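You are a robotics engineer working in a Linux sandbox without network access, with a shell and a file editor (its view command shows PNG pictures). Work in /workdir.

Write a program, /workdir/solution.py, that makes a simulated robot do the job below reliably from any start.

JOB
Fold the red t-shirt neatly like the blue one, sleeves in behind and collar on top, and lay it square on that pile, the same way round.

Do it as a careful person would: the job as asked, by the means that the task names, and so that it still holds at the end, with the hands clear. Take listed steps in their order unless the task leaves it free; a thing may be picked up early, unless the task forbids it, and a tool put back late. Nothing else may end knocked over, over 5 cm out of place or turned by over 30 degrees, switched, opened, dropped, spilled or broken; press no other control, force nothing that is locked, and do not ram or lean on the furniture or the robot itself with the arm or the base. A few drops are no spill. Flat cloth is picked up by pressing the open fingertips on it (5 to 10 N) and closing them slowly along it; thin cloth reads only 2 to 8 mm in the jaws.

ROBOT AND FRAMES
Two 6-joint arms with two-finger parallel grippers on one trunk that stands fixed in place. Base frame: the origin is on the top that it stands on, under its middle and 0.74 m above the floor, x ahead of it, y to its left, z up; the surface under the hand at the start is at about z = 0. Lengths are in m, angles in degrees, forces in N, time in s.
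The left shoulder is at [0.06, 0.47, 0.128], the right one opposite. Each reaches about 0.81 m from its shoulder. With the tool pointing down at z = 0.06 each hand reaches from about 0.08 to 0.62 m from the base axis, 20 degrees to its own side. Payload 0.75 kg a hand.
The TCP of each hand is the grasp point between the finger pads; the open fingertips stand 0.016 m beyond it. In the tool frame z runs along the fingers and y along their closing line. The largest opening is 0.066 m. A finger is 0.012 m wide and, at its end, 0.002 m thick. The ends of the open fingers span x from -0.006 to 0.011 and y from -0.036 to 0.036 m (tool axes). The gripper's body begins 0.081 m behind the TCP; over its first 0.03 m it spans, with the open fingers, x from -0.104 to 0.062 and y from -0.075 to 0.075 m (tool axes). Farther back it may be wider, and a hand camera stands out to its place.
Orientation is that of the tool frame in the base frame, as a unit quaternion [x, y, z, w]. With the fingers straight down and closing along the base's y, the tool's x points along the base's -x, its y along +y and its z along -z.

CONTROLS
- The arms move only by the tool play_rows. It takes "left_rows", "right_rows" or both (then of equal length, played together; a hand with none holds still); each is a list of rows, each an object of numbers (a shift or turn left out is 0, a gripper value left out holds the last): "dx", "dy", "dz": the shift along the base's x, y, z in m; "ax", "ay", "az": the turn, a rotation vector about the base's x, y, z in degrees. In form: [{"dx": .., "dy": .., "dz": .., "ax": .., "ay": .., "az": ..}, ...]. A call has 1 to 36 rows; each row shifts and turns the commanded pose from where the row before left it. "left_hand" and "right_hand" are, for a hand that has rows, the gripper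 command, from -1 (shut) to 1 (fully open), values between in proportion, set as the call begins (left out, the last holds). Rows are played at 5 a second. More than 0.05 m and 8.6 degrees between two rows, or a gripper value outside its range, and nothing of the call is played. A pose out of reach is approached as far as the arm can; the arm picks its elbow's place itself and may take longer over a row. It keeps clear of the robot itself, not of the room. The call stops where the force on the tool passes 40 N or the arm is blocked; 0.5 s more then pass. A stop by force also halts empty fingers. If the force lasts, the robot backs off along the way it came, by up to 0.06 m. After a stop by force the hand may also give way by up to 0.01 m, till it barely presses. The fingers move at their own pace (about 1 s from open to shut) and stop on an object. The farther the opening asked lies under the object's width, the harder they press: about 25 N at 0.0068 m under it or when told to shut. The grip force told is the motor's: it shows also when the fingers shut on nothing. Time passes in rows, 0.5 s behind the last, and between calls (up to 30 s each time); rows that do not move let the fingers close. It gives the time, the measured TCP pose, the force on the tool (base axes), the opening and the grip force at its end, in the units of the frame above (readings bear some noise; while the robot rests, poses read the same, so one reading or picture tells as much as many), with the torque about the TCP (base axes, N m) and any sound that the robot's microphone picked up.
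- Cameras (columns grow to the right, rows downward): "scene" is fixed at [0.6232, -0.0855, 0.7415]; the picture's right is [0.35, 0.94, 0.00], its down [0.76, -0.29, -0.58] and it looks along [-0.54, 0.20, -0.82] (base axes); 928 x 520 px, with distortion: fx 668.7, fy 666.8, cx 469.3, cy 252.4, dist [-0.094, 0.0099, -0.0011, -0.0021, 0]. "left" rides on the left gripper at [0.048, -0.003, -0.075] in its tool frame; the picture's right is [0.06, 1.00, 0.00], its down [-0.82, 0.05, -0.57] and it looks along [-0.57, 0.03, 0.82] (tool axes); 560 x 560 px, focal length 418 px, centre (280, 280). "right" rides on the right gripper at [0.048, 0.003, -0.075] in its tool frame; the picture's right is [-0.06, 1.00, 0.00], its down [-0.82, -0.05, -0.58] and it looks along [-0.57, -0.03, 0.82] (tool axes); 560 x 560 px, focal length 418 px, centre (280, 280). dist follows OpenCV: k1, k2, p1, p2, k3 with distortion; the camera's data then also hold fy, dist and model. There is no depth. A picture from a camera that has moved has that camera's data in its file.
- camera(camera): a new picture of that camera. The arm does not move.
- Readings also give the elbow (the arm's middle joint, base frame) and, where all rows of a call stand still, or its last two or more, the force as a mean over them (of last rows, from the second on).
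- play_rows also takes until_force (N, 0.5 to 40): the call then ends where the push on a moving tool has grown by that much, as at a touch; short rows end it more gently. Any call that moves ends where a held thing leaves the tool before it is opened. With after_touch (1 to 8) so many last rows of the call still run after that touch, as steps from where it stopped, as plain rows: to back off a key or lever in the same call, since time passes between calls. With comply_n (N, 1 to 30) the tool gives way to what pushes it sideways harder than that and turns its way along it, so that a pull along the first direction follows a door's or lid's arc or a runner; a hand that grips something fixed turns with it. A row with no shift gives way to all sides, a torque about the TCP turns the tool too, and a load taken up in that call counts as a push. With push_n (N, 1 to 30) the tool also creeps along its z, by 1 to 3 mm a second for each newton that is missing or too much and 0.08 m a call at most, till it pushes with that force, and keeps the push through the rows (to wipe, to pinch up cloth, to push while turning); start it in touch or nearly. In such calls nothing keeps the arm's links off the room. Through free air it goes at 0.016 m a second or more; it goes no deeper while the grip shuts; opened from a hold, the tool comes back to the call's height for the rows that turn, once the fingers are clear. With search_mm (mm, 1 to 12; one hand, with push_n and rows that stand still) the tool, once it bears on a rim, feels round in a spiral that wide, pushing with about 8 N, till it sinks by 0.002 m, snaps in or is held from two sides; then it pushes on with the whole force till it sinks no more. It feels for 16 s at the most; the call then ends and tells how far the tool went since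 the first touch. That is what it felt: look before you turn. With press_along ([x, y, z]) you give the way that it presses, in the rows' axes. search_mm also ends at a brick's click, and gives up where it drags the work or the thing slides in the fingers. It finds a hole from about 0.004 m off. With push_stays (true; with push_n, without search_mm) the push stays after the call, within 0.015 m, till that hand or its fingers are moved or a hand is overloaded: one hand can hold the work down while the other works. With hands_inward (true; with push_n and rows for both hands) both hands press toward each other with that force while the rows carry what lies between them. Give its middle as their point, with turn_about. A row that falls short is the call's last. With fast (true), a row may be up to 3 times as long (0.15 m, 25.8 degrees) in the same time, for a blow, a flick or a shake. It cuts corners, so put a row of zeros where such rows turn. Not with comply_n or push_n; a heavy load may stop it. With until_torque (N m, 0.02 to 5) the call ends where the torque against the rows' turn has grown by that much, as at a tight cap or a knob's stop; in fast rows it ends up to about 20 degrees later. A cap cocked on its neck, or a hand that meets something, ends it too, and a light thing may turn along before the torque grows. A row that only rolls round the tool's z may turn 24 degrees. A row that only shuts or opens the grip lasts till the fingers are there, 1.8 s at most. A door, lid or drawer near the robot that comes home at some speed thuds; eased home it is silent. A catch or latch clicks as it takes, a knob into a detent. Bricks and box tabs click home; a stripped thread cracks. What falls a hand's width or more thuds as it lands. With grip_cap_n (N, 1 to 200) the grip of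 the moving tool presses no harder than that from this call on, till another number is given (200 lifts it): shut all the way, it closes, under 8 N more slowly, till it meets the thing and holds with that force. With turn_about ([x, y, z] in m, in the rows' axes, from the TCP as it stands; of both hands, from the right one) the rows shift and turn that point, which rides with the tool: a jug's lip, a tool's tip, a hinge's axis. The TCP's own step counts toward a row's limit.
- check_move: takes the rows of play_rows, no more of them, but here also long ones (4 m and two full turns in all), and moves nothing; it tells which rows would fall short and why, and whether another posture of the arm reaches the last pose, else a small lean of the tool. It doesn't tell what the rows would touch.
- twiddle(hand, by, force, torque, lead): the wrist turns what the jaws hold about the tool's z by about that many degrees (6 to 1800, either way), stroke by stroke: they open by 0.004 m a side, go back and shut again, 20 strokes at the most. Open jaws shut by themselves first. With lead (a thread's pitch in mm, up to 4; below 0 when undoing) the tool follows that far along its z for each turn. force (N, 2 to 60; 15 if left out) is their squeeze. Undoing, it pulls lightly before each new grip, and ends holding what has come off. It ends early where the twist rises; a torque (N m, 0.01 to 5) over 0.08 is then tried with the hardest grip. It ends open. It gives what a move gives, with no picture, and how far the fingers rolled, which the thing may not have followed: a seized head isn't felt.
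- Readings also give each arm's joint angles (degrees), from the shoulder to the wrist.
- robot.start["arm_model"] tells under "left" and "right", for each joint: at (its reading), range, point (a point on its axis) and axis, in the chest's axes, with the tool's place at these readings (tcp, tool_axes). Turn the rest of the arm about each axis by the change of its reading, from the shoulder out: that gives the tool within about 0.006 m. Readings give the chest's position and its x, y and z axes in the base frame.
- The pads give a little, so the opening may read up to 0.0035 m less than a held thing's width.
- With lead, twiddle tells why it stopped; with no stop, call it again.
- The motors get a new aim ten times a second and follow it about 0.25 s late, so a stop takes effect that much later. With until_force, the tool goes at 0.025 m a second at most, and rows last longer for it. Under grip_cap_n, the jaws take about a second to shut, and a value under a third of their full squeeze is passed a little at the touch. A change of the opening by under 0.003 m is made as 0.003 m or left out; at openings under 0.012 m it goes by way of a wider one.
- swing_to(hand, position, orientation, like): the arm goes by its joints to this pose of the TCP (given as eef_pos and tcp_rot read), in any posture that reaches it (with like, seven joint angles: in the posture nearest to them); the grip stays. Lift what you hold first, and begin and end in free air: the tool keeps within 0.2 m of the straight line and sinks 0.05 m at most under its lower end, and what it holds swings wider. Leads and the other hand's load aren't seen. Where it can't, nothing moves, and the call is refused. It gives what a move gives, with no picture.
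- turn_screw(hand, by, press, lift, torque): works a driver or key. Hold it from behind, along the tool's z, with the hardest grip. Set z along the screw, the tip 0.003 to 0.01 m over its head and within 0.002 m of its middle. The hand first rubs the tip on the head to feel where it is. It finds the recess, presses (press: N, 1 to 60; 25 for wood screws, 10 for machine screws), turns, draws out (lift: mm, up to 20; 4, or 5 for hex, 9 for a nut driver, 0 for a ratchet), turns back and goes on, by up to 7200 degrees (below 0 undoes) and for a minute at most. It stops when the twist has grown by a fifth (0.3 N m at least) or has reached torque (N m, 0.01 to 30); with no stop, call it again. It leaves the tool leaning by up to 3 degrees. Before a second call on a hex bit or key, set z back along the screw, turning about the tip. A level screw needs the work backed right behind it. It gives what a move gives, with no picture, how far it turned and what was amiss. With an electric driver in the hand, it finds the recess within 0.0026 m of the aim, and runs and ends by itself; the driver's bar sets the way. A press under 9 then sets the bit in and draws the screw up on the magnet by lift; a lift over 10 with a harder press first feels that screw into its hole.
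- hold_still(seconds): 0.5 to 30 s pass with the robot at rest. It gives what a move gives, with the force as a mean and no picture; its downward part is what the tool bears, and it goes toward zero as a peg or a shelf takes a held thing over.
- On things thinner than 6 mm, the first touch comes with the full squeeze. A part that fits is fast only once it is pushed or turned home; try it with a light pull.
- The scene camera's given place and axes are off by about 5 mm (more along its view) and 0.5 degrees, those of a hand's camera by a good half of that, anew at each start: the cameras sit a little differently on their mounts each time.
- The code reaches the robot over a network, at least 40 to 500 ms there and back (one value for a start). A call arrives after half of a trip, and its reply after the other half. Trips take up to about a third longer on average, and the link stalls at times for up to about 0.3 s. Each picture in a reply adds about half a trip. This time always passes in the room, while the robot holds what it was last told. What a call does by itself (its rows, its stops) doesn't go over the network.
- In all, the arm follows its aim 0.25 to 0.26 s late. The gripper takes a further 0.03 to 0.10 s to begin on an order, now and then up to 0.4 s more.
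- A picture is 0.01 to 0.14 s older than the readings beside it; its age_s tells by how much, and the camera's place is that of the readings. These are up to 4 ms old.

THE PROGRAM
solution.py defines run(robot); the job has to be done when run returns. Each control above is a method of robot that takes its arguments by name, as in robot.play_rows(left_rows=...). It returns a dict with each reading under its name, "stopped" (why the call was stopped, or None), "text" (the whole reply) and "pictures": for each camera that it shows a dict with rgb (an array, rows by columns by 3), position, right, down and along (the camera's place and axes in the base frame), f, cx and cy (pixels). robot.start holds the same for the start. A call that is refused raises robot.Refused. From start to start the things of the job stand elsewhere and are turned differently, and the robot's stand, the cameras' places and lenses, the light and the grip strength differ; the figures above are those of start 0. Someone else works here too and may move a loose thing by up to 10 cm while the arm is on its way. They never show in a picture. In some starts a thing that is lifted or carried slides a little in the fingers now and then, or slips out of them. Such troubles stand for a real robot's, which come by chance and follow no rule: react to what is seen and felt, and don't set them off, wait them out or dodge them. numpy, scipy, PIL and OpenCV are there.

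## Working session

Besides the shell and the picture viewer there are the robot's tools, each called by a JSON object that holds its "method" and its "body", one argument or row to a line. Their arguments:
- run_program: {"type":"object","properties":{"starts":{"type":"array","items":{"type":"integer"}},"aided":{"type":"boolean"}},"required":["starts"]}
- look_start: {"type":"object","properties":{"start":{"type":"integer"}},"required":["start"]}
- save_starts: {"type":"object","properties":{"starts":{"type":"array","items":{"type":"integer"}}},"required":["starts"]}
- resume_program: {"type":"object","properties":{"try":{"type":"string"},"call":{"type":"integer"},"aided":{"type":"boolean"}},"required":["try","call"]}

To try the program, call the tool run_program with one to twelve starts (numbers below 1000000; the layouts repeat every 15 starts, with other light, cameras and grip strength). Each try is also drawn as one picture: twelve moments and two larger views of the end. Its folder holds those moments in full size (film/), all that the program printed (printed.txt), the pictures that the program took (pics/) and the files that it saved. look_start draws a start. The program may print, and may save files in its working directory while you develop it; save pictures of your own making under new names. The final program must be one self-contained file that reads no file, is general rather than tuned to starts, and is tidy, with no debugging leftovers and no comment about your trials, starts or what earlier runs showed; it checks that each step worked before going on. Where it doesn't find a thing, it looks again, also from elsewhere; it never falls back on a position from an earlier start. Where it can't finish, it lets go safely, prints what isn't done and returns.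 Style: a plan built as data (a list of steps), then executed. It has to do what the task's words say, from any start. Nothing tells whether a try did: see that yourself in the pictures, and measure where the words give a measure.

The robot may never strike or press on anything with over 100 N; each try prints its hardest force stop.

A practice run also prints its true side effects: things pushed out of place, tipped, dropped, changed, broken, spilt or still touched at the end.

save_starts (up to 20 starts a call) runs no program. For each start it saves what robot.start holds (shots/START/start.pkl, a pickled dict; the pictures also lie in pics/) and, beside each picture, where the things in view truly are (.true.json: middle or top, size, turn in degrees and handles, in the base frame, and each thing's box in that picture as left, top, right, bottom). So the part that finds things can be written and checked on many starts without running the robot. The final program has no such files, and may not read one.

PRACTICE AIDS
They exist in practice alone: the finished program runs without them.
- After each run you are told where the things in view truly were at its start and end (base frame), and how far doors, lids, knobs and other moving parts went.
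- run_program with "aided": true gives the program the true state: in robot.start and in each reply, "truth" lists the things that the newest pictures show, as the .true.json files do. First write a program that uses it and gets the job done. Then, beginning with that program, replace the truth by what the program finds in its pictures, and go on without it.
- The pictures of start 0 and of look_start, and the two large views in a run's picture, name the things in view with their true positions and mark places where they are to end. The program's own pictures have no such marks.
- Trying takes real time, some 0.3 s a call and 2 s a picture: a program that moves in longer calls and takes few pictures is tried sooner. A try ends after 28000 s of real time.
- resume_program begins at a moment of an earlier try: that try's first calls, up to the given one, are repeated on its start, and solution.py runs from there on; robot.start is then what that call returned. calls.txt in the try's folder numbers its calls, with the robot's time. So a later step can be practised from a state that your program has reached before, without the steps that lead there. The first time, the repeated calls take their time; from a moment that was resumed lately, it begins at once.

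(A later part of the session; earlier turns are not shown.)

View /workdir/pics/m0.png

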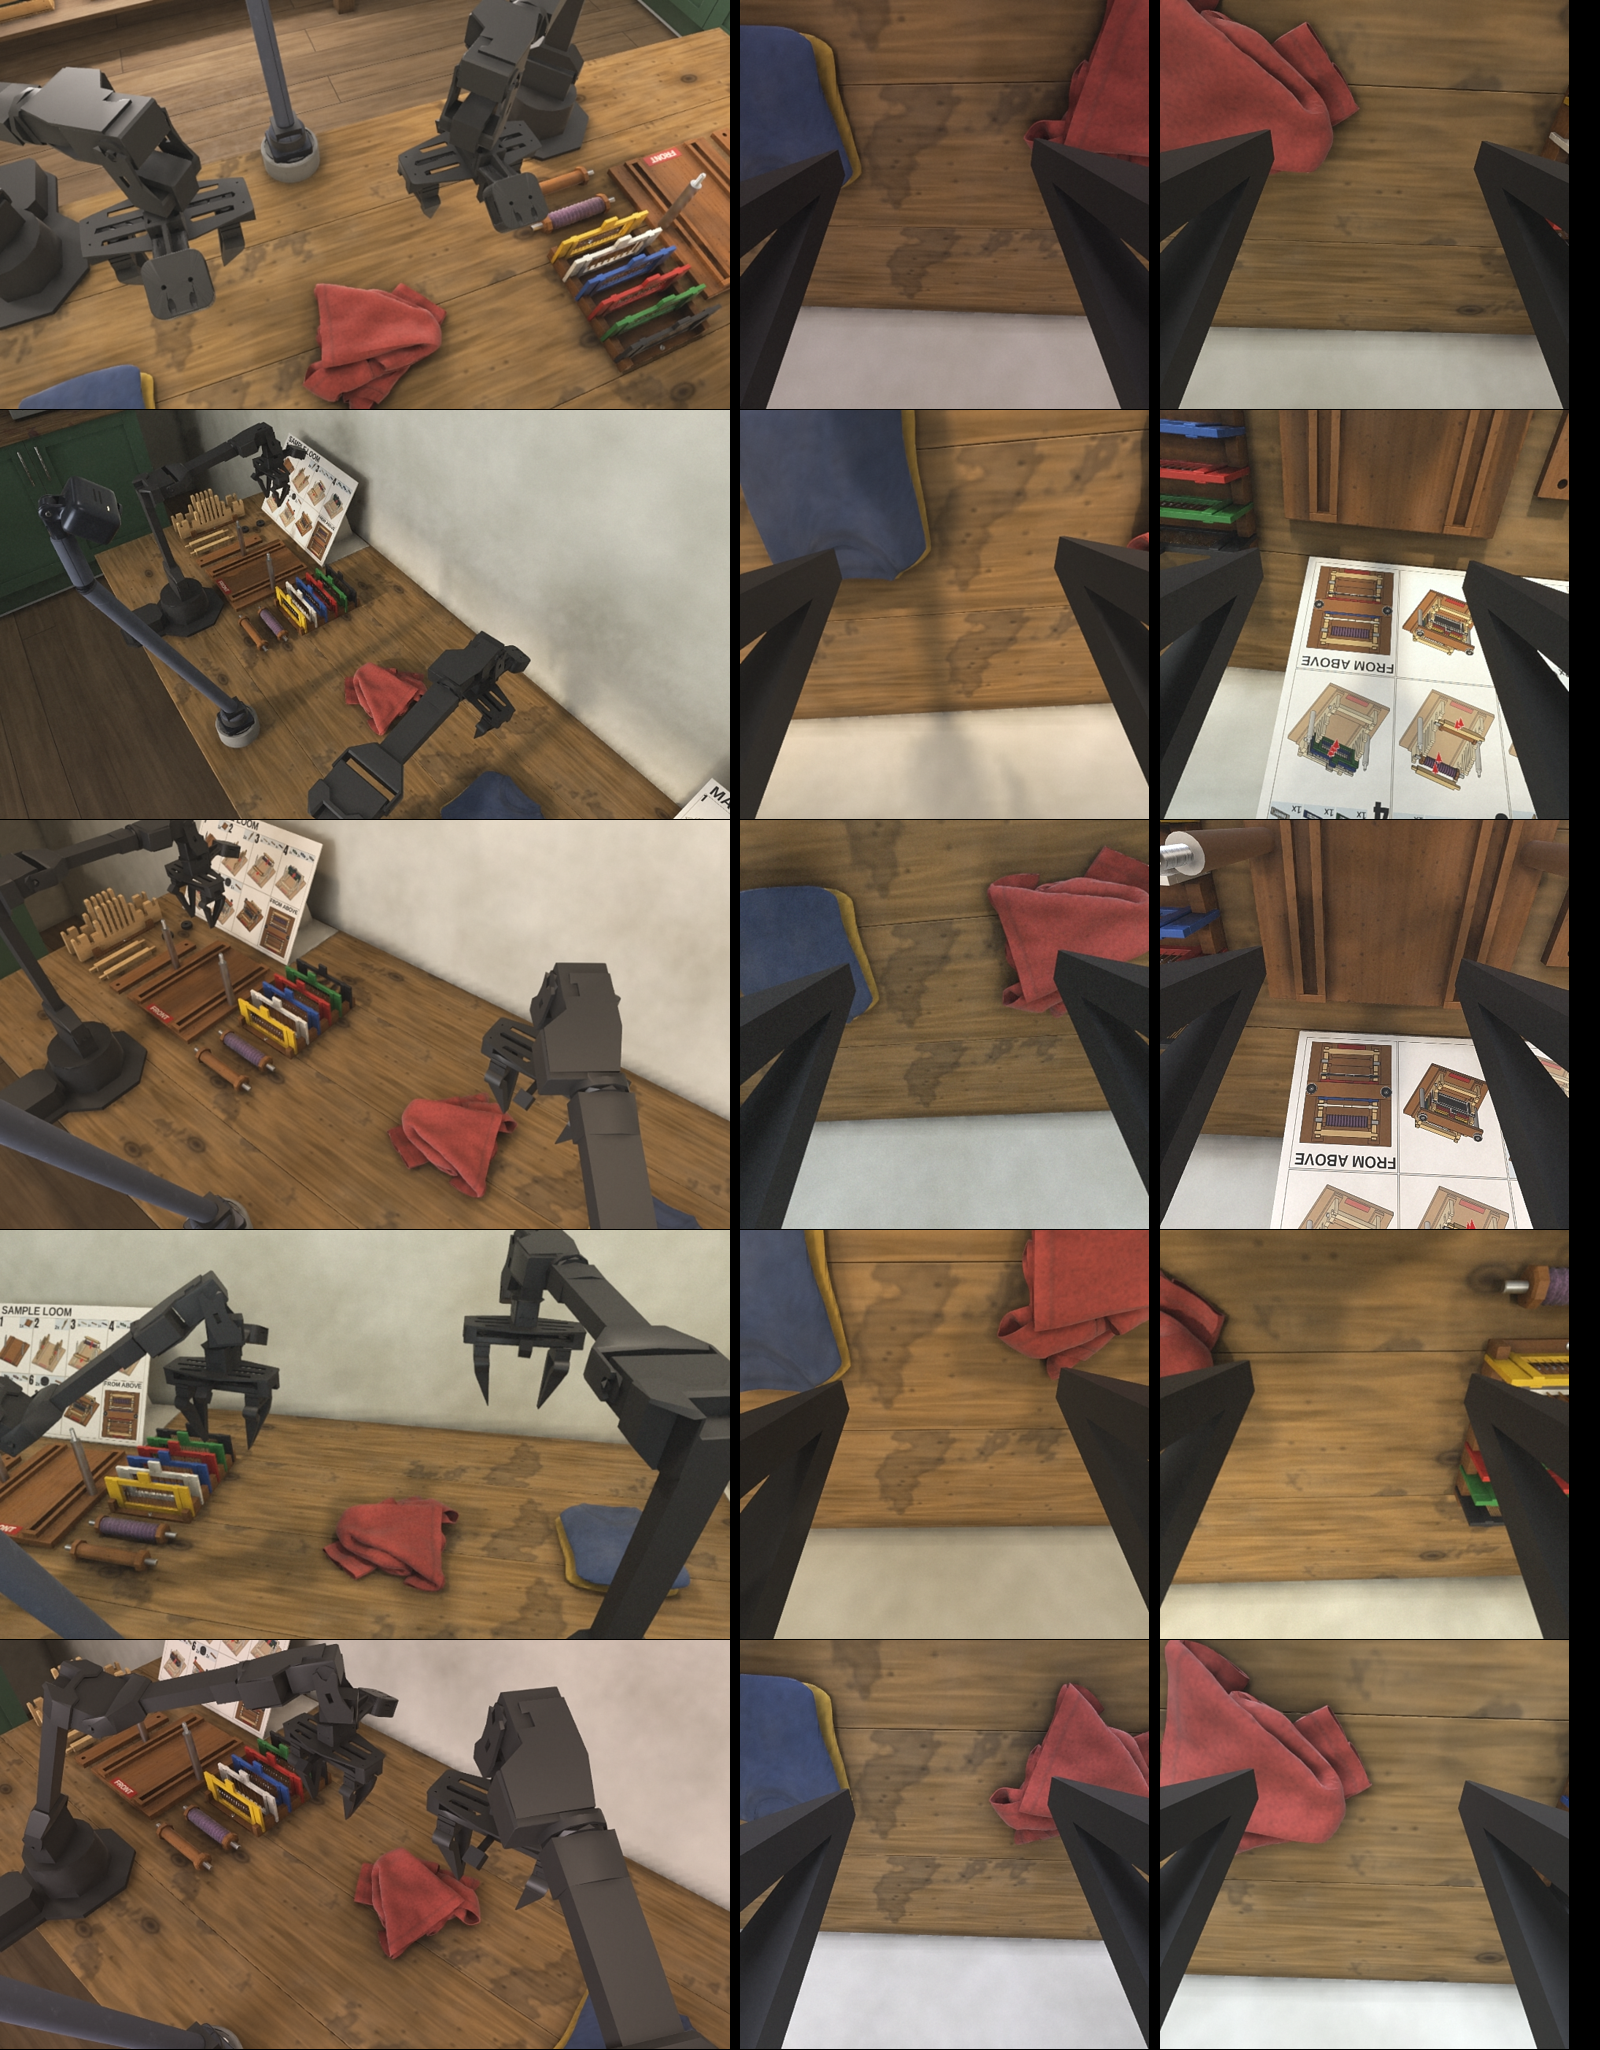

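View /workdir/pics/m1.png

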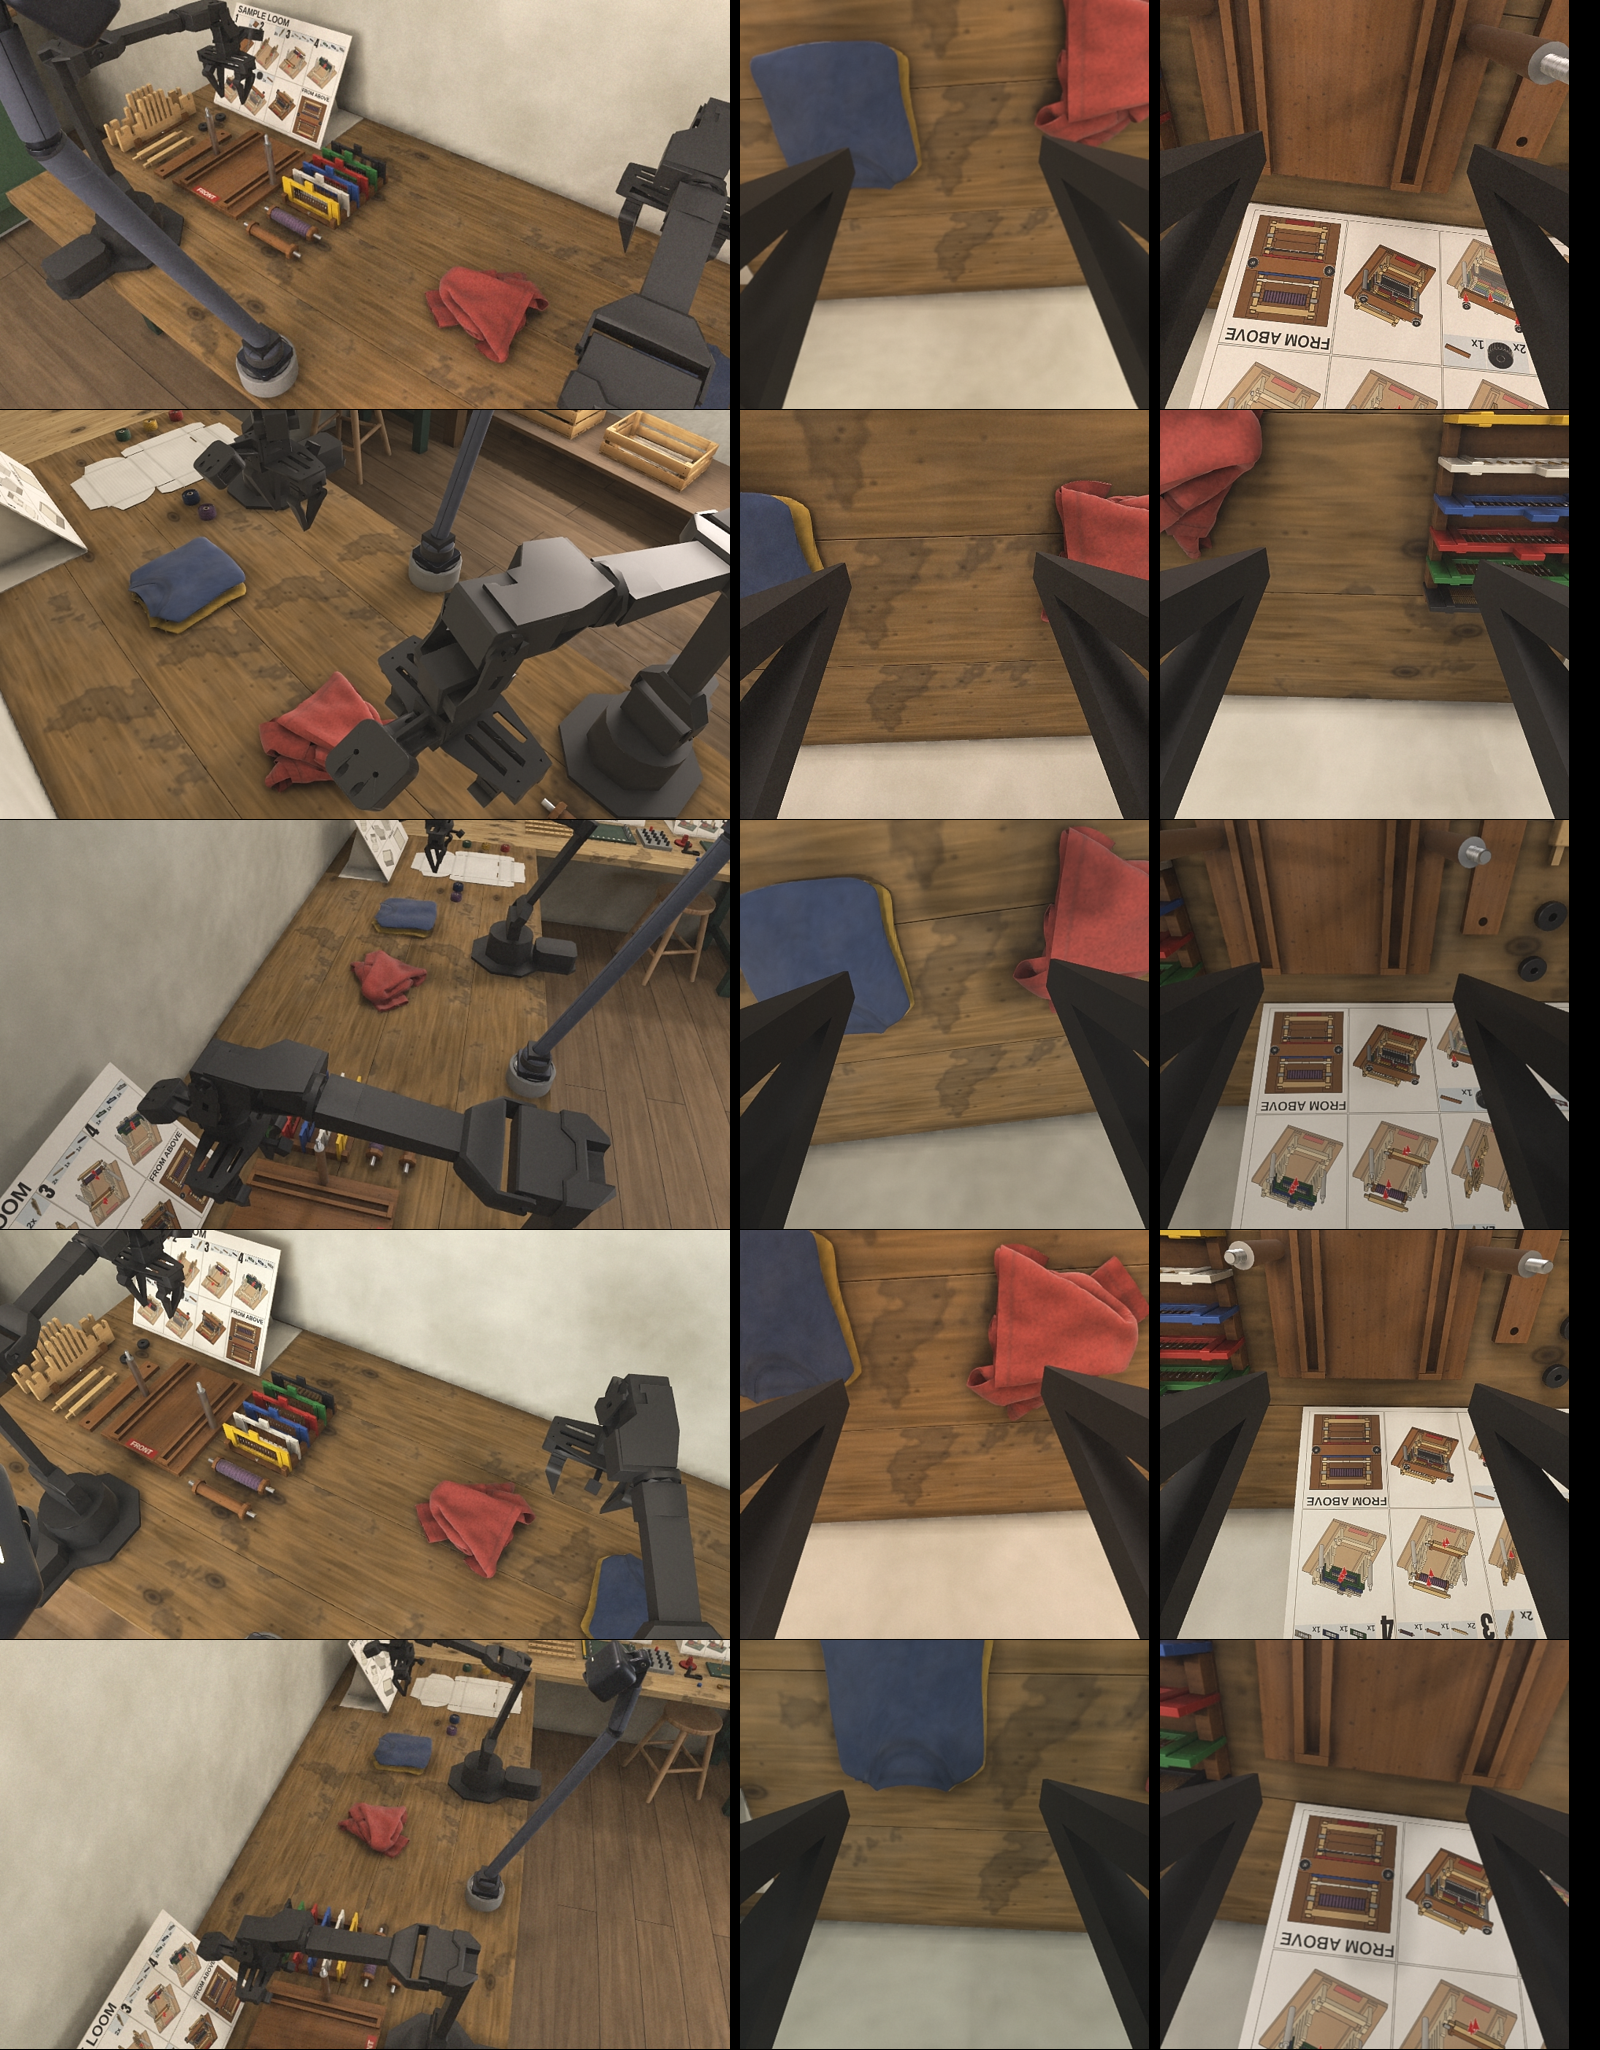

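View /workdir/pics/m2.png

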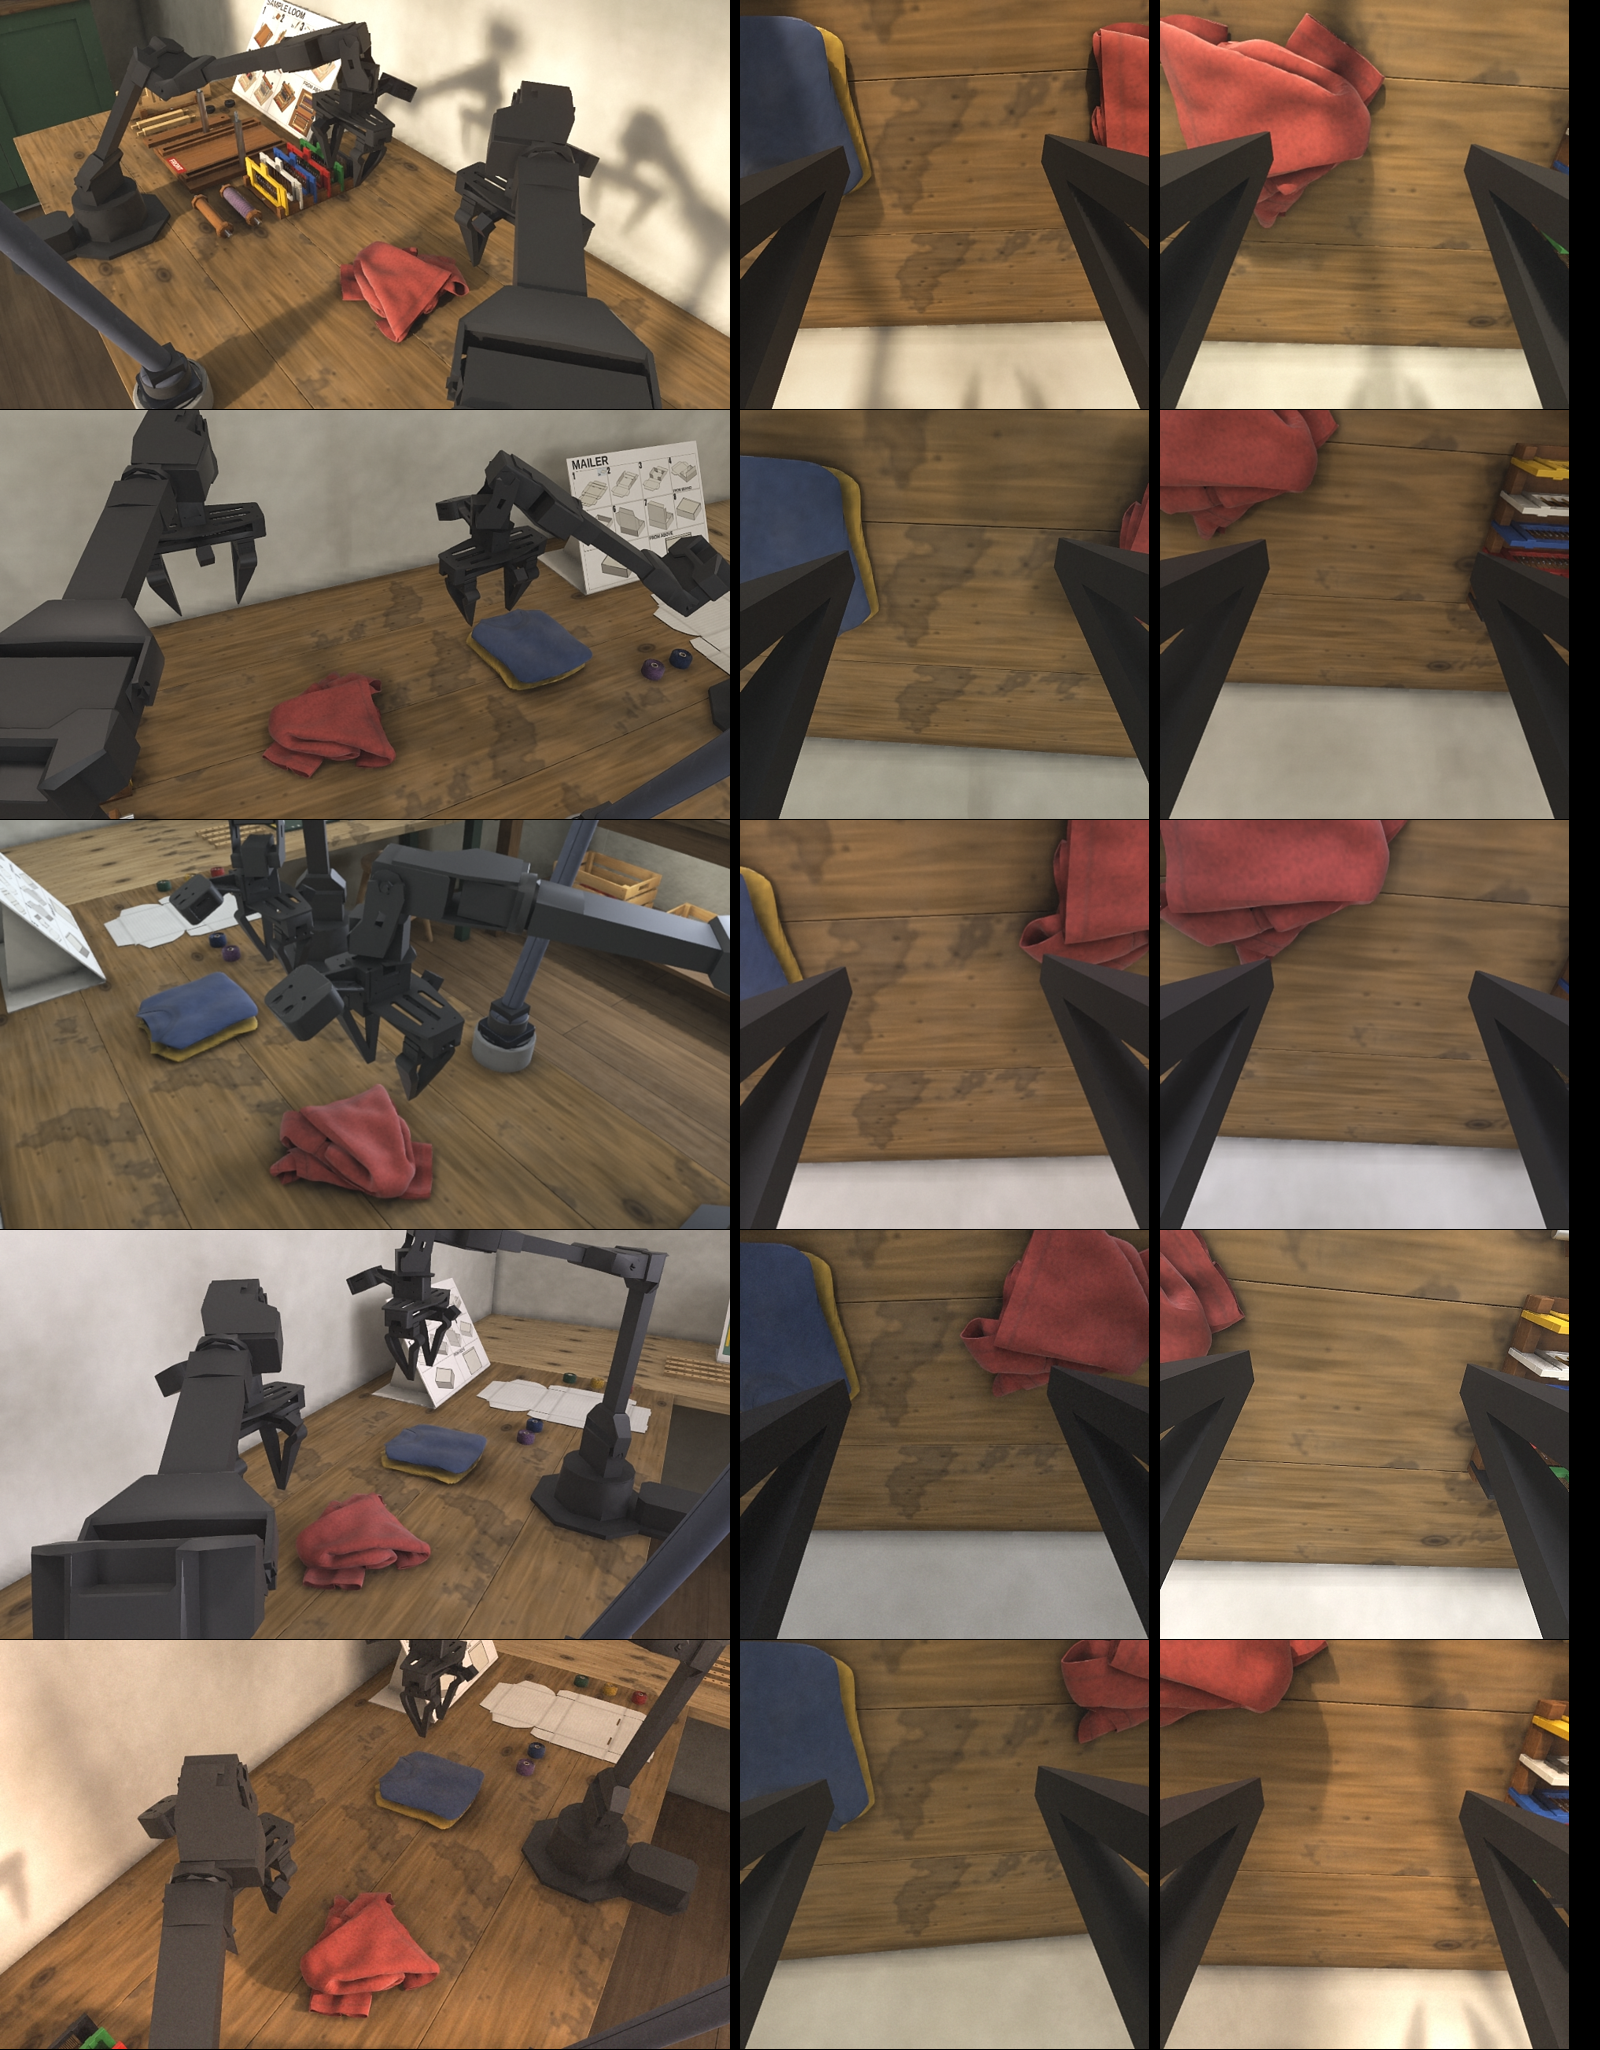

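```bash
mkdir -p /workdir/dev && cd /workdir && cat > dev/base0.py <<'EOF'
import time, pickle
import numpy as np, cv2
from scipy.spatial.transform import Rotation as Rot
SH={'left':np.array([.06,.47,.128]),'right':np.array([.06,-.47,.128])}
DOWN=Rot.from_quat([0,1,0,0])
def ori(yaw=0,lean=0,toward=0):
    """yaw about z of the straight-down tool, then lean so the tips point toward azimuth"""
    a=np.radians(toward)
    return Rot.from_rotvec(np.radians(lean)*np.array([np.sin(a),-np.cos(a),0]))*Rot.from_euler('z',yaw,degrees=True)*DOWN
class Bot:
    def __init__(s,robot):
        s.r=robot; s.last=robot.start; s.log=[]; s.n=0; s.t0=time.time()
        s.p={h:np.array(s.last[h+'_eef_pos']) for h in SH}
        s.R={h:Rot.from_quat(s.last[h+'_tcp_rot']) for h in SH}
    def pos(s,h): return np.array(s.last[h+'_eef_pos'])
    def rot(s,h): return Rot.from_quat(s.last[h+'_tcp_rot'])
    def say(s,tag,hands):
        L=s.last
        for h in hands:
            print(f"[{time.time()-s.t0:.0f}s t={L['t']}] {tag} {h} cmd",np.round(s.p[h],4),'err',np.round(s.pos(h)-s.p[h],4),'rerr',np.round((s.rot(h)*s.R[h].inv()).as_rotvec(degrees=True),1),'F',L[h+'_force'],'w',L[h+'_width'],L[h+'_grasp_force'],'q',L[h+'_joint angles'],L['stopped'],list(L.get('pictures') or []),flush=True)
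    def path(s,paths,step=.04,turn=8,grip=None,hold=0,tag='',**kw):
        # paths: hand -> list of (p,R); same length
        hands=list(paths); rows={h:[] for h in hands}
        for k in range(len(paths[hands[0]])):
            d={};n=1
            for h in hands:
                p,R=paths[h][k]; p=np.array(p,float); R=s.R[h] if R is None else R
                d[h]=(p-s.p[h],(R*s.R[h].inv()).as_rotvec(degrees=True)); s.p[h],s.R[h]=p,R
                n=max(n,int(np.ceil(np.linalg.norm(d[h][0])/step-1e-6)),int(np.ceil(np.linalg.norm(d[h][1])/turn)))
            for h in hands:
                rows[h]+=[dict(zip(['dx','dy','dz','ax','ay','az'],map(float,np.r_[d[h][0],d[h][1]]/n)))]*n
        for h in hands: rows[h]+=[{'dx':0.}]*hold
        for i in range(0,len(rows[hands[0]]),36):
            a={h+'_rows':rows[h][i:i+36] for h in hands}
            for h,g in (grip or {}).items(): a[h+'_hand']=g
            s.last=s.r.play_rows(**a,**kw)
            s.say(tag,hands)
            if s.last['stopped']: break
        return s.last
    def go(s,h,p,R=None,g=None,**kw): return s.path({h:[(p,R)]},grip=None if g is None else {h:g},**kw)
    def sync(s,h): s.p[h]=s.pos(h)
    def shot(s,c,tag=''):
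        r=s.r.camera(camera=c); s.n+=1
        pickle.dump(r,open(f'shot_{s.n:03d}_{c}_{tag}.pkl','wb'))
        for t in r.get('truth') or []:
            if 'red mer' in t['name']: print('  truth',{k:v for k,v in t.items() if k not in('name','box')})
        print(f'[{time.time()-s.t0:.0f}s] shot',s.n,c,tag,flush=True)
        return r
EOF
cat dev/base0.py > solution.py; cat >> solution.py <<'EOF'
def run(robot):
    b=Bot(robot)
    b.path({'left':[([.3,.35,.3],None)],'right':[([.33,-.05,.30],ori(0,25,180))]})
    print(b.last['text'])
    r=b.shot('right'); print(r['text']); print(r.keys())
    b.go('right',[.36,-.38,.30],ori(0,25,180)); b.shot('right')
    b.go('right',[.33,-.2,.40],ori(0,0,180)); b.shot('right')
    b.go('right',[.33,-.2,.06],ori(0))
    b.go('right',[.33,-.2,.06],ori(0),hold=3)
    b.go('right',[.33,-.2,-.01],ori(0),step=.005,until_force=6); print(b.last['text'])
    b.sync('right')
    b.go('right',b.p['right'],hold=3);b.shot('right')
    b.go('right',b.p['right'],hold=8,push_n=6); print(b.last['text'])
    b.go('right',b.p['right'],g=-1,hold=8,push_n=6); print(b.last['text']);b.shot('right')
    b.go('right',[.33,-.2,.1],g=1)
    b.go('right',[.34,-.04,.13],ori(70));b.shot('right')
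    b.go('right',[.335,-.045,.03],ori(70),step=.02);b.shot('right')
    b.go('right',b.p['right'],g=-1,hold=6);
    b.go('right',[.335,-.045,.45],ori(70,60,60),step=.03);b.shot('right');b.shot('scene')
    b.go('left',[.3,.35,.2],ori(-90,50,-90));b.shot('left')
EOF
```

```text
(no output)
```

{"method": "run_program", "body": {
  "starts": [0],
  "aided": true
}}

```text
start 0: the program ran to its end; ended at 39 s after 25 calls; force stops 0; side effects: knit tee is still touched; picture: runs/002_start0/film.png
truly, at the start (base frame, m): red merino t-shirt middle [0.375, 0.013, 0.023], its own corners (two of the hem, then the upper outer ends) [[0.284, 0.019, 0.002], [0.335, -0.057, 0.015], [0.403, -0.087, 0.011], [0.37, 0.12, 0.001]], the middle of its top edge [0.468, -0.05, 0.015], 24% lying open; folded blue t-shirt middle [0.385, -0.384, 0.03], turned -89.0 degrees; yellow heddle shaft middle [0.352, 0.408, 0.047], turned -90.0 degrees; folded yellow t-shirt middle [0.391, -0.378, 0.01], turned -91.0 degrees; white raddle middle [0.387, 0.408, 0.047], turned -90.0 degrees; purple warp beam middle [0.289, 0.408, 0.016], turned -90.0 degrees; blue heddle shaft middle [0.422, 0.408, 0.047], turned -90.0 degrees; bare cloth beam middle [0.225, 0.408, 0.016], turned -90.0 degrees; red heddle shaft middle [0.457, 0.408, 0.047], turned -90.0 degrees; green heddle shaft middle [0.492, 0.408, 0.047], turned -90.0 degrees; black reed middle [0.527, 0.408, 0.047], turned -90.0 degrees
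truly, at the end (base frame, m): red merino t-shirt middle [0.348, 0.006, 0.301], its own corners (two of the hem, then the upper outer ends) [[0.365, -0.002, 0.358], [0.35, -0.026, 0.401], [0.375, -0.034, 0.176], [0.346, -0.033, 0.198]], the middle of its top edge [0.358, 0.028, 0.138], 11% lying open; yellow heddle shaft middle [0.352, 0.408, 0.047], turned -90.0 degrees; white raddle middle [0.387, 0.408, 0.047], turned -90.0 degrees; purple warp beam middle [0.289, 0.408, 0.016], turned -90.0 degrees; blue heddle shaft middle [0.422, 0.408, 0.047], turned -90.0 degrees; bare cloth beam middle [0.225, 0.408, 0.016], turned -90.0 degrees; red heddle shaft middle [0.457, 0.408, 0.047], turned -90.0 degrees; green heddle shaft middle [0.492, 0.408, 0.047], turned -90.0 degrees; black reed middle [0.527, 0.408, 0.047], turned -90.0 degrees
[55.6, 25.9, 0.0, 74.7, 3.5, 70.5, -15.0] None []
  truth {'centre': [0.375, 0.013, 0.023], 'corners': [[0.259, -0.033, 0.014], [0.4, -0.098, 0.024], [0.474, -0.025, 0.003], [0.369, 0.133, 0.005]], 'top_z': 0.06, 'own_corners': [[0.284, 0.019, 0.002], [0.335, -0.057, 0.015], [0.403, -0.087, 0.011], [0.37, 0.12, 0.001]], 'lies_open': 0.24, 'neck': [0.468, -0.05, 0.015]}
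[24s] shot 6 right 
[28s t=27.3]  right cmd [ 0.335 -0.045  0.03 ] err [ 0.0027  0.0009 -0.0017] rerr [10.1 -2.8 -0.1] F [-0.1, 0.4, 2.4] w 0.0658 0.0 q [55.6, 30.7, 0.0, 85.2, 4.1, 54.3, -16.5] None []
  truth {'centre': [0.373, 0.009, 0.019], 'corners': [[0.256, -0.032, 0.005], [0.397, -0.103, 0.009], [0.474, -0.046, 0.016], [0.369, 0.134, 0.004]], 'top_z': 0.059, 'own_corners': [[0.283, 0.018, 0.002], [0.33, -0.054, 0.001], [0.404, -0.091, 0.001], [0.37, 0.12, 0.001]], 'lies_open': 0.24, 'neck': [0.466, -0.052, 0.016]}
[31s] shot 7 right 
[51s t=31.1]  right cmd [ 0.335 -0.045  0.03 ] err [ 0.002  -0.0004 -0.0046] rerr [ 9.6 -2.5 -0. ] F [-1.1, -1.4, 2.3] w 0.0064 20.7 q [55.6, 31.0, 0.0, 85.3, 4.0, 54.6, -16.5] None []
[71s t=34.6]  right cmd [ 0.335 -0.045  0.45 ] err [ 0.0042  0.0062 -0.023 ] rerr [ 7.3 -2.2  2.7] F [0.4, 1.0, -3.9] w 0.0064 20.9 q [53.6, -3.7, 0.0, 79.7, 14.8, 37.9, -24.0] None []
  truth {'centre': [0.346, 0.008, 0.299], 'corners': [[0.309, 0.051, 0.27], [0.287, -0.049, 0.198], [0.416, -0.031, 0.178], [0.381, 0.067, 0.17]], 'top_z': 0.446, 'own_corners': [[0.363, 0.0, 0.355], [0.348, -0.025, 0.399], [0.373, -0.029, 0.173], [0.345, -0.029, 0.195]], 'lies_open': 0.12, 'neck': [0.354, 0.035, 0.137]}
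[74s] shot 8 right 
  truth {'centre': [0.349, 0.004, 0.299], 'corners': [[0.303, 0.035, 0.317], [0.288, -0.05, 0.198], [0.421, -0.041, 0.182], [0.396, 0.048, 0.208]], 'top_z': 0.447, 'own_corners': [[0.365, -0.003, 0.356], [0.35, -0.026, 0.4], [0.378, -0.039, 0.176], [0.348, -0.037, 0.197]], 'lies_open': 0.12, 'neck': [0.361, 0.024, 0.136]}
[77s] shot 9 scene 
[91s t=38.5]  left cmd [0.3  0.35 0.2 ] err [ 0.0101 -0.0714 -0.0213] rerr [-0.   1.1 -0.3] F [0.6, -0.7, 2.0] w 0.0661 0.0 q [8.6, -14.2, 0.0, 129.1, 54.4, 68.9, -104.0] None []
  truth {'centre': [0.348, 0.006, 0.301], 'corners': [[0.311, 0.047, 0.279], [0.287, -0.048, 0.2], [0.418, -0.038, 0.182], [0.394, 0.052, 0.21]], 'top_z': 0.448, 'own_corners': [[0.365, -0.002, 0.358], [0.35, -0.026, 0.401], [0.375, -0.034, 0.176], [0.346, -0.033, 0.198]], 'lies_open': 0.11, 'neck': [0.358, 0.029, 0.138]}
[93s] shot 10 left
```

```bash
cd /workdir; ls runs runs/002_start0 runs/002_start0/*/; grep -v truth runs/002_start0/printed.txt | cut -c1-260; cat runs/002_start0/calls.txt | cut -c1-200
```

```text
runs:
002_start0

runs/002_start0:
calls.txt
film
film.png
pics
printed.txt
shot_001_right_.pkl
shot_002_right_.pkl
shot_003_right_.pkl
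shot_004_right_.pkl
shot_005_right_.pkl
shot_006_right_.pkl
shot_007_right_.pkl
shot_008_right_.pkl
shot_009_scene_.pkl
shot_010_left_.pkl
solution.py

runs/002_start0/film/:
00_0s.png
01_7s.png
02_7s.png
03_13s.png
04_21s.png
05_21s.png
06_27s.png
07_27s.png
08_35s.png
09_35s.png
10_35s.png
11_39s.png

runs/002_start0/pics/:
000_left.json
000_left.png
000_right.json
000_right.png
000_scene.json
000_scene.png
002_right.json
002_right.png
004_right.json
004_right.png
007_right.json
007_right.png
013_right.json
013_right.png
017_right.json
017_right.png
020_right.json
020_right.png
023_right.json
023_right.png
027_right.json
027_right.png
028_scene.json
028_scene.png
030_left.json
030_left.png
[1s t=1.6]  left cmd [0.3  0.35 0.3 ] err [ 0.0106 -0.0712 -0.024 ] rerr [-0.1  0.1  0.2] F [2.7, -3.3, 2.2] w 0.0661 0.0 q [37.4, -6.9, 0.0, 88.8, -0.1, 99.5, 37.2] None []
[1s t=1.6]  right cmd [ 0.33 -0.05  0.3 ] err [-0.0071 -0.0456 -0.0184] rerr [  0.3 -10.3   0.2] F [-4.7, -5.4, -5.2] w 0.0661 0.1 q [50.0, 34.6, 0.0, 29.0, 14.0, 125.1, 56.9] None []
t: 1.6
left_eef_pos: [0.3106, 0.2788, 0.276]
left_tcp_rot: [0.001, 1.0, 0.008, -0.008]
left_force: [2.7, -3.3, 2.2]
left_wrist_torque: [-0.01, -0.01, 0.04]
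left_width: 0.0661
left_grasp_force: 0.0
left_joint angles: [37.4, -6.9, 0.0, 88.8, -0.1, 99.5, 37.2]
left_elbow: [0.0781, 0.456, 0.433]
right_eef_pos: [0.3229, -0.0956, 0.2816]
right_tcp_rot: [-0.002, 0.992, 0.002, -0.128]
right_force: [-4.7, -5.4, -5.2]
right_wrist_torque: [0.32, -0.23, -0.03]
right_width: 0.0661
right_grasp_force: 0.1
right_joint angles: [50.0, 34.6, 0.0, 29.0, 14.0, 125.1, 56.9]
right_elbow: [0.2008, -0.302, 0.341]
right hand out of reach, approached as far as the arm can: row 4 (row 4: joint 5 at its end (1 is at the shoulder); short by 0.01 m and 2.0 degrees)
left joints allow a turn about the tool's z of: [210.0, -130.0]
right joints allow a turn about the tool's z of: [110.0, -230.0]
chest position: [-0.0002, 0.0003, 0.1279]
chest axes: [[1.0, 0.0, 0.0], [0.0, 1.0, 0.0], [0.0, 0.0, 1.0]]
[2s] shot 1 right 
taken
[4s t=4.4]  right cmd [ 0.36 -0.38  0.3 ] err [-0.0036 -0.0478 -0.0153] rerr [ 0.5 -9.5 -0.3] F [4.5, 0.8, 2.9] w 0.0661 0.0 q [6.5, -0.7, 0.0, 81.4, 2.6, 114.6, 7.5] None []
[5s] shot 2 right 
[7s t=6.6]  right cmd [ 0.33 -0.2   0.4 ] err [-0.0072 -0.0502 -0.0166] rerr [ 0.2 -9.6  0.6] F [-2.4, -3.4, -5.1] w 0.0661 0.1 q [43.6, -0.2, 0.0, 59.7, -6.9, 113.2, 39.8] None []
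[8s] shot 3 right 
[9s t=9.4]  right cmd [ 0.33 -0.2   0.06] err [-0.0102 -0.0518 -0.0108] rerr [  0.5 -10.3   0.6] F [0.0, -0.1, 2.2] w 0.0661 0.0 q [44.0, 2.2, 0.0, 124.5, -9.4, 45.8, 49.6] None []
[10s t=10.9]  right cmd [ 0.33 -0.2   0.06] err [-0.0105 -0.0525 -0.0124] rerr [  0.5 -10.3   0.6] F [0.6, 0.7, 1.1] w 0.0661 0.1 q [44.0, 2.4, 0.0, 124.8, -9.5, 45.5, 49.6] None []
[12s t=13.3]  right cmd [ 0.33 -0.2  -0.01] err [-0.0092 -0.0513  0.029 ] rerr [  0.6 -10.6   0.3] F [0.8, 0.9, 0.8] w 0.0661 0.1 q [44.0, 6.3, 0.0, 126.6, -10.9, 39.6, 51.6] stopped in row 8 (right hand): the force on the tool changed by as much as was asked;
t: 13.3
left_eef_pos: [0.3107, 0.2793, 0.2758]
left_tcp_rot: [0.001, 1.0, 0.007, -0.008]
left_force: [2.2, -1.9, 1.5]
left_wrist_torque: [0.02, 0.06, 0.05]
left_width: 0.0661
left_grasp_force: 0.1
left_joint angles: [37.3, -7.1, 0.0, 89.0, -0.1, 99.4, 37.1]
left_elbow: [0.078, 0.457, 0.4329]
right_eef_pos: [0.3208, -0.2513, 0.019]
right_tcp_rot: [-0.003, 0.996, 0.005, 0.092]
right_force: [0.8, 0.9, 0.8]
right_wrist_torque: [0.21, -0.01, 0.01]
right_width: 0.0661
right_grasp_force: 0.1
right_joint angles: [44.0, 6.3, 0.0, 126.6, -10.9, 39.6, 51.6]
right_elbow: [0.1261, -0.406, 0.4201]
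right joints allow a turn about the tool's z of: [120.0, -220.0]
chest position: [-0.0002, 0.0003, 0.1279]
chest axes: [[1.0, 0.0, 0.0], [0.0, 1.0, 0.0], [0.0, 0.0, 1.0]]
stopped in row 8 (right hand): the force on the tool changed by as much as was asked; the commanded pose now lies on the row's line, as far along as the tool got
[14s t=14.8]  right cmd [ 0.3208 -0.2513  0.019 ] err [-0.0007 -0.0002  0.    ] rerr [  0.5 -10.3   0. ] F [1.3, 1.0, 0.4] w 0.0661 0.0 q [44.0, 6.3, 0.0, 126.6, -10.5, 39.8, 51.5] None []
[15s] shot 4 right 
[17s t=17.5]  right cmd [ 0.3208 -0.2513  0.019 ] err [-0.0008 -0.0001 -0.0002] rerr [  0.6 -10.3   0.2] F [-0.4, -0.7, 5.4] w 0.0658 0.1 q [44.0, 6.3, 0.0, 126.6, -10.5, 39.8, 51.4] None []
t: 17.5
left_eef_pos: [0.3105, 0.2794, 0.2756]
left_tcp_rot: [0.002, 1.0, 0.007, -0.008]
left_force: [0.1, -0.4, 1.0]
left_mean force: [0.86, -0.79, 0.5]
left_wrist_torque: [-0.05, -0.03, 0.02]
left_width: 0.0661
left_grasp_force: 0.1
left_joint angles: [37.3, -7.1, 0.0, 89.0, -0.1, 99.3, 37.1]
left_elbow: [0.078, 0.457, 0.4329]
right_eef_pos: [0.32, -0.2514, 0.0188]
right_tcp_rot: [-0.002, 0.996, 0.005, 0.09]
right_force: [-0.4, -0.7, 5.4]
right_mean force: [-2.05, -2.02, 7.54]
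right_wrist_torque: [0.15, 0.05, 0.04]
right_width: 0.0658
right_grasp_force: 0.1
right_joint angles: [44.0, 6.3, 0.0, 126.6, -10.5, 39.8, 51.4]
right_elbow: [0.1261, -0.406, 0.4201]
right joints allow a turn about the tool's z of: [120.0, -220.0]
chest position: [-0.0002, 0.0003, 0.1279]
chest axes: [[1.0, 0.0, 0.0001], [0.0, 1.0, 0.0], [-0.0001, 0.0, 1.0]]
[19s t=20.8]  right cmd [ 0.3208 -0.2513  0.019 ] err [-0.001  -0.0005 -0.0016] rerr [  0.2 -10.2   0.2] F [-1.4, -1.0, 5.0] w 0.0 19.7 q [44.1, 6.6, 0.0, 126.6, -10.9, 39.8, 51.8] None []
t: 20.8
left_eef_pos: [0.3105, 0.2794, 0.2757]
left_tcp_rot: [0.002, 1.0, 0.007, -0.008]
left_force: [-0.7, 0.0, 0.5]
left_mean force: [0.24, -0.3, -0.09]
left_wrist_torque: [-0.06, 0.01, 0.0]
left_width: 0.0661
left_grasp_force: 0.0
left_joint angles: [37.3, -7.1, 0.0, 89.0, -0.1, 99.4, 37.1]
left_elbow: [0.078, 0.457, 0.4329]
right_eef_pos: [0.3198, -0.2518, 0.0174]
right_tcp_rot: [-0.002, 0.996, 0.002, 0.089]
right_force: [-1.4, -1.0, 5.0]
right_mean force: [-2.14, -1.66, 7.31]
right_wrist_torque: [-0.04, 0.09, 0.02]
right_width: 0.0
right_grasp_force: 19.7
right_joint angles: [44.1, 6.6, 0.0, 126.6, -10.9, 39.8, 51.8]
right_elbow: [0.127, -0.405, 0.4191]
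right joints allow a turn about the tool's z of: [120.0, -220.0]
chest position: [-0.0002, 0.0003, 0.1279]
chest axes: [[1.0, 0.0, 0.0], [0.0, 1.0, 0.0], [0.0, 0.0, 1.0]]
[20s] shot 5 right 
[21s t=22.4]  right cmd [ 0.33 -0.2   0.1 ] err [-0.0023 -0.0032 -0.009 ] rerr [-0.9 -9.5  0.2] F [-0.8, -0.7, -2.0] w 0.0658 0.1 q [49.0, 5.6, 0.0, 110.6, -9.1, 58.5, 53.2] None []
[23s t=25.1]  right cmd [ 0.34 -0.04  0.13] err [-0.0006 -0.0025 -0.0098] rerr [ 9.2 -2.4 -0.4] F [-3.2, -6.2, -0.4] w 0.0658 0.0 q [55.6, 25.9, 0.0, 74.7, 3.5, 70.5, -15.0] None []
[24s] shot 6 right 
[28s t=27.3]  right cmd [ 0.335 -0.045  0.03 ] err [ 0.0027  0.0009 -0.0017] rerr [10.1 -2.8 -0.1] F [-0.1, 0.4, 2.4] w 0.0658 0.0 q [55.6, 30.7, 0.0, 85.2, 4.1, 54.3, -16.5] None []
[31s] shot 7 right 
[51s t=31.1]  right cmd [ 0.335 -0.045  0.03 ] err [ 0.002  -0.0004 -0.0046] rerr [ 9.6 -2.5 -0. ] F [-1.1, -1.4, 2.3] w 0.0064 20.7 q [55.6, 31.0, 0.0, 85.3, 4.0, 54.6, -16.5] None []
[71s t=34.6]  right cmd [ 0.335 -0.045  0.45 ] err [ 0.0042  0.0062 -0.023 ] rerr [ 7.3 -2.2  2.7] F [0.4, 1.0, -3.9] w 0.0064 20.9 q [53.6, -3.7, 0.0, 79.7, 14.8, 37.9, -24.0] None []
[74s] shot 8 right 
[77s] shot 9 scene 
[91s t=38.5]  left cmd [0.3  0.35 0.2 ] err [ 0.0101 -0.0714 -0.0213] rerr [-0.   1.1 -0.3] F [0.6, -0.7, 2.0] w 0.0661 0.0 q [8.6, -14.2, 0.0, 129.1, 54.4, 68.9, -104.0] None []
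[93s] shot 10 left 
1 1.6 s play_rows
2 1.8 s camera
3 4.4 s play_rows
4 4.6 s camera
5 6.6 s play_rows
6 6.8 s camera
7 9.4 s play_rows
8 10.9 s play_rows
9 13.3 s play_rows
10 14.8 s play_rows
11 14.9 s camera
12 17.5 s play_rows
13 20.8 s play_rows
14 21.0 s camera
15 22.4 s play_rows
16 25.1 s play_rows
17 25.3 s camera
18 27.3 s play_rows
19 27.5 s camera
20 31.1 s play_rows
21 34.6 s play_rows
22 34.8 s camera
23 35.1 s camera
24 38.5 s play_rows
25 38.7 s camera
```

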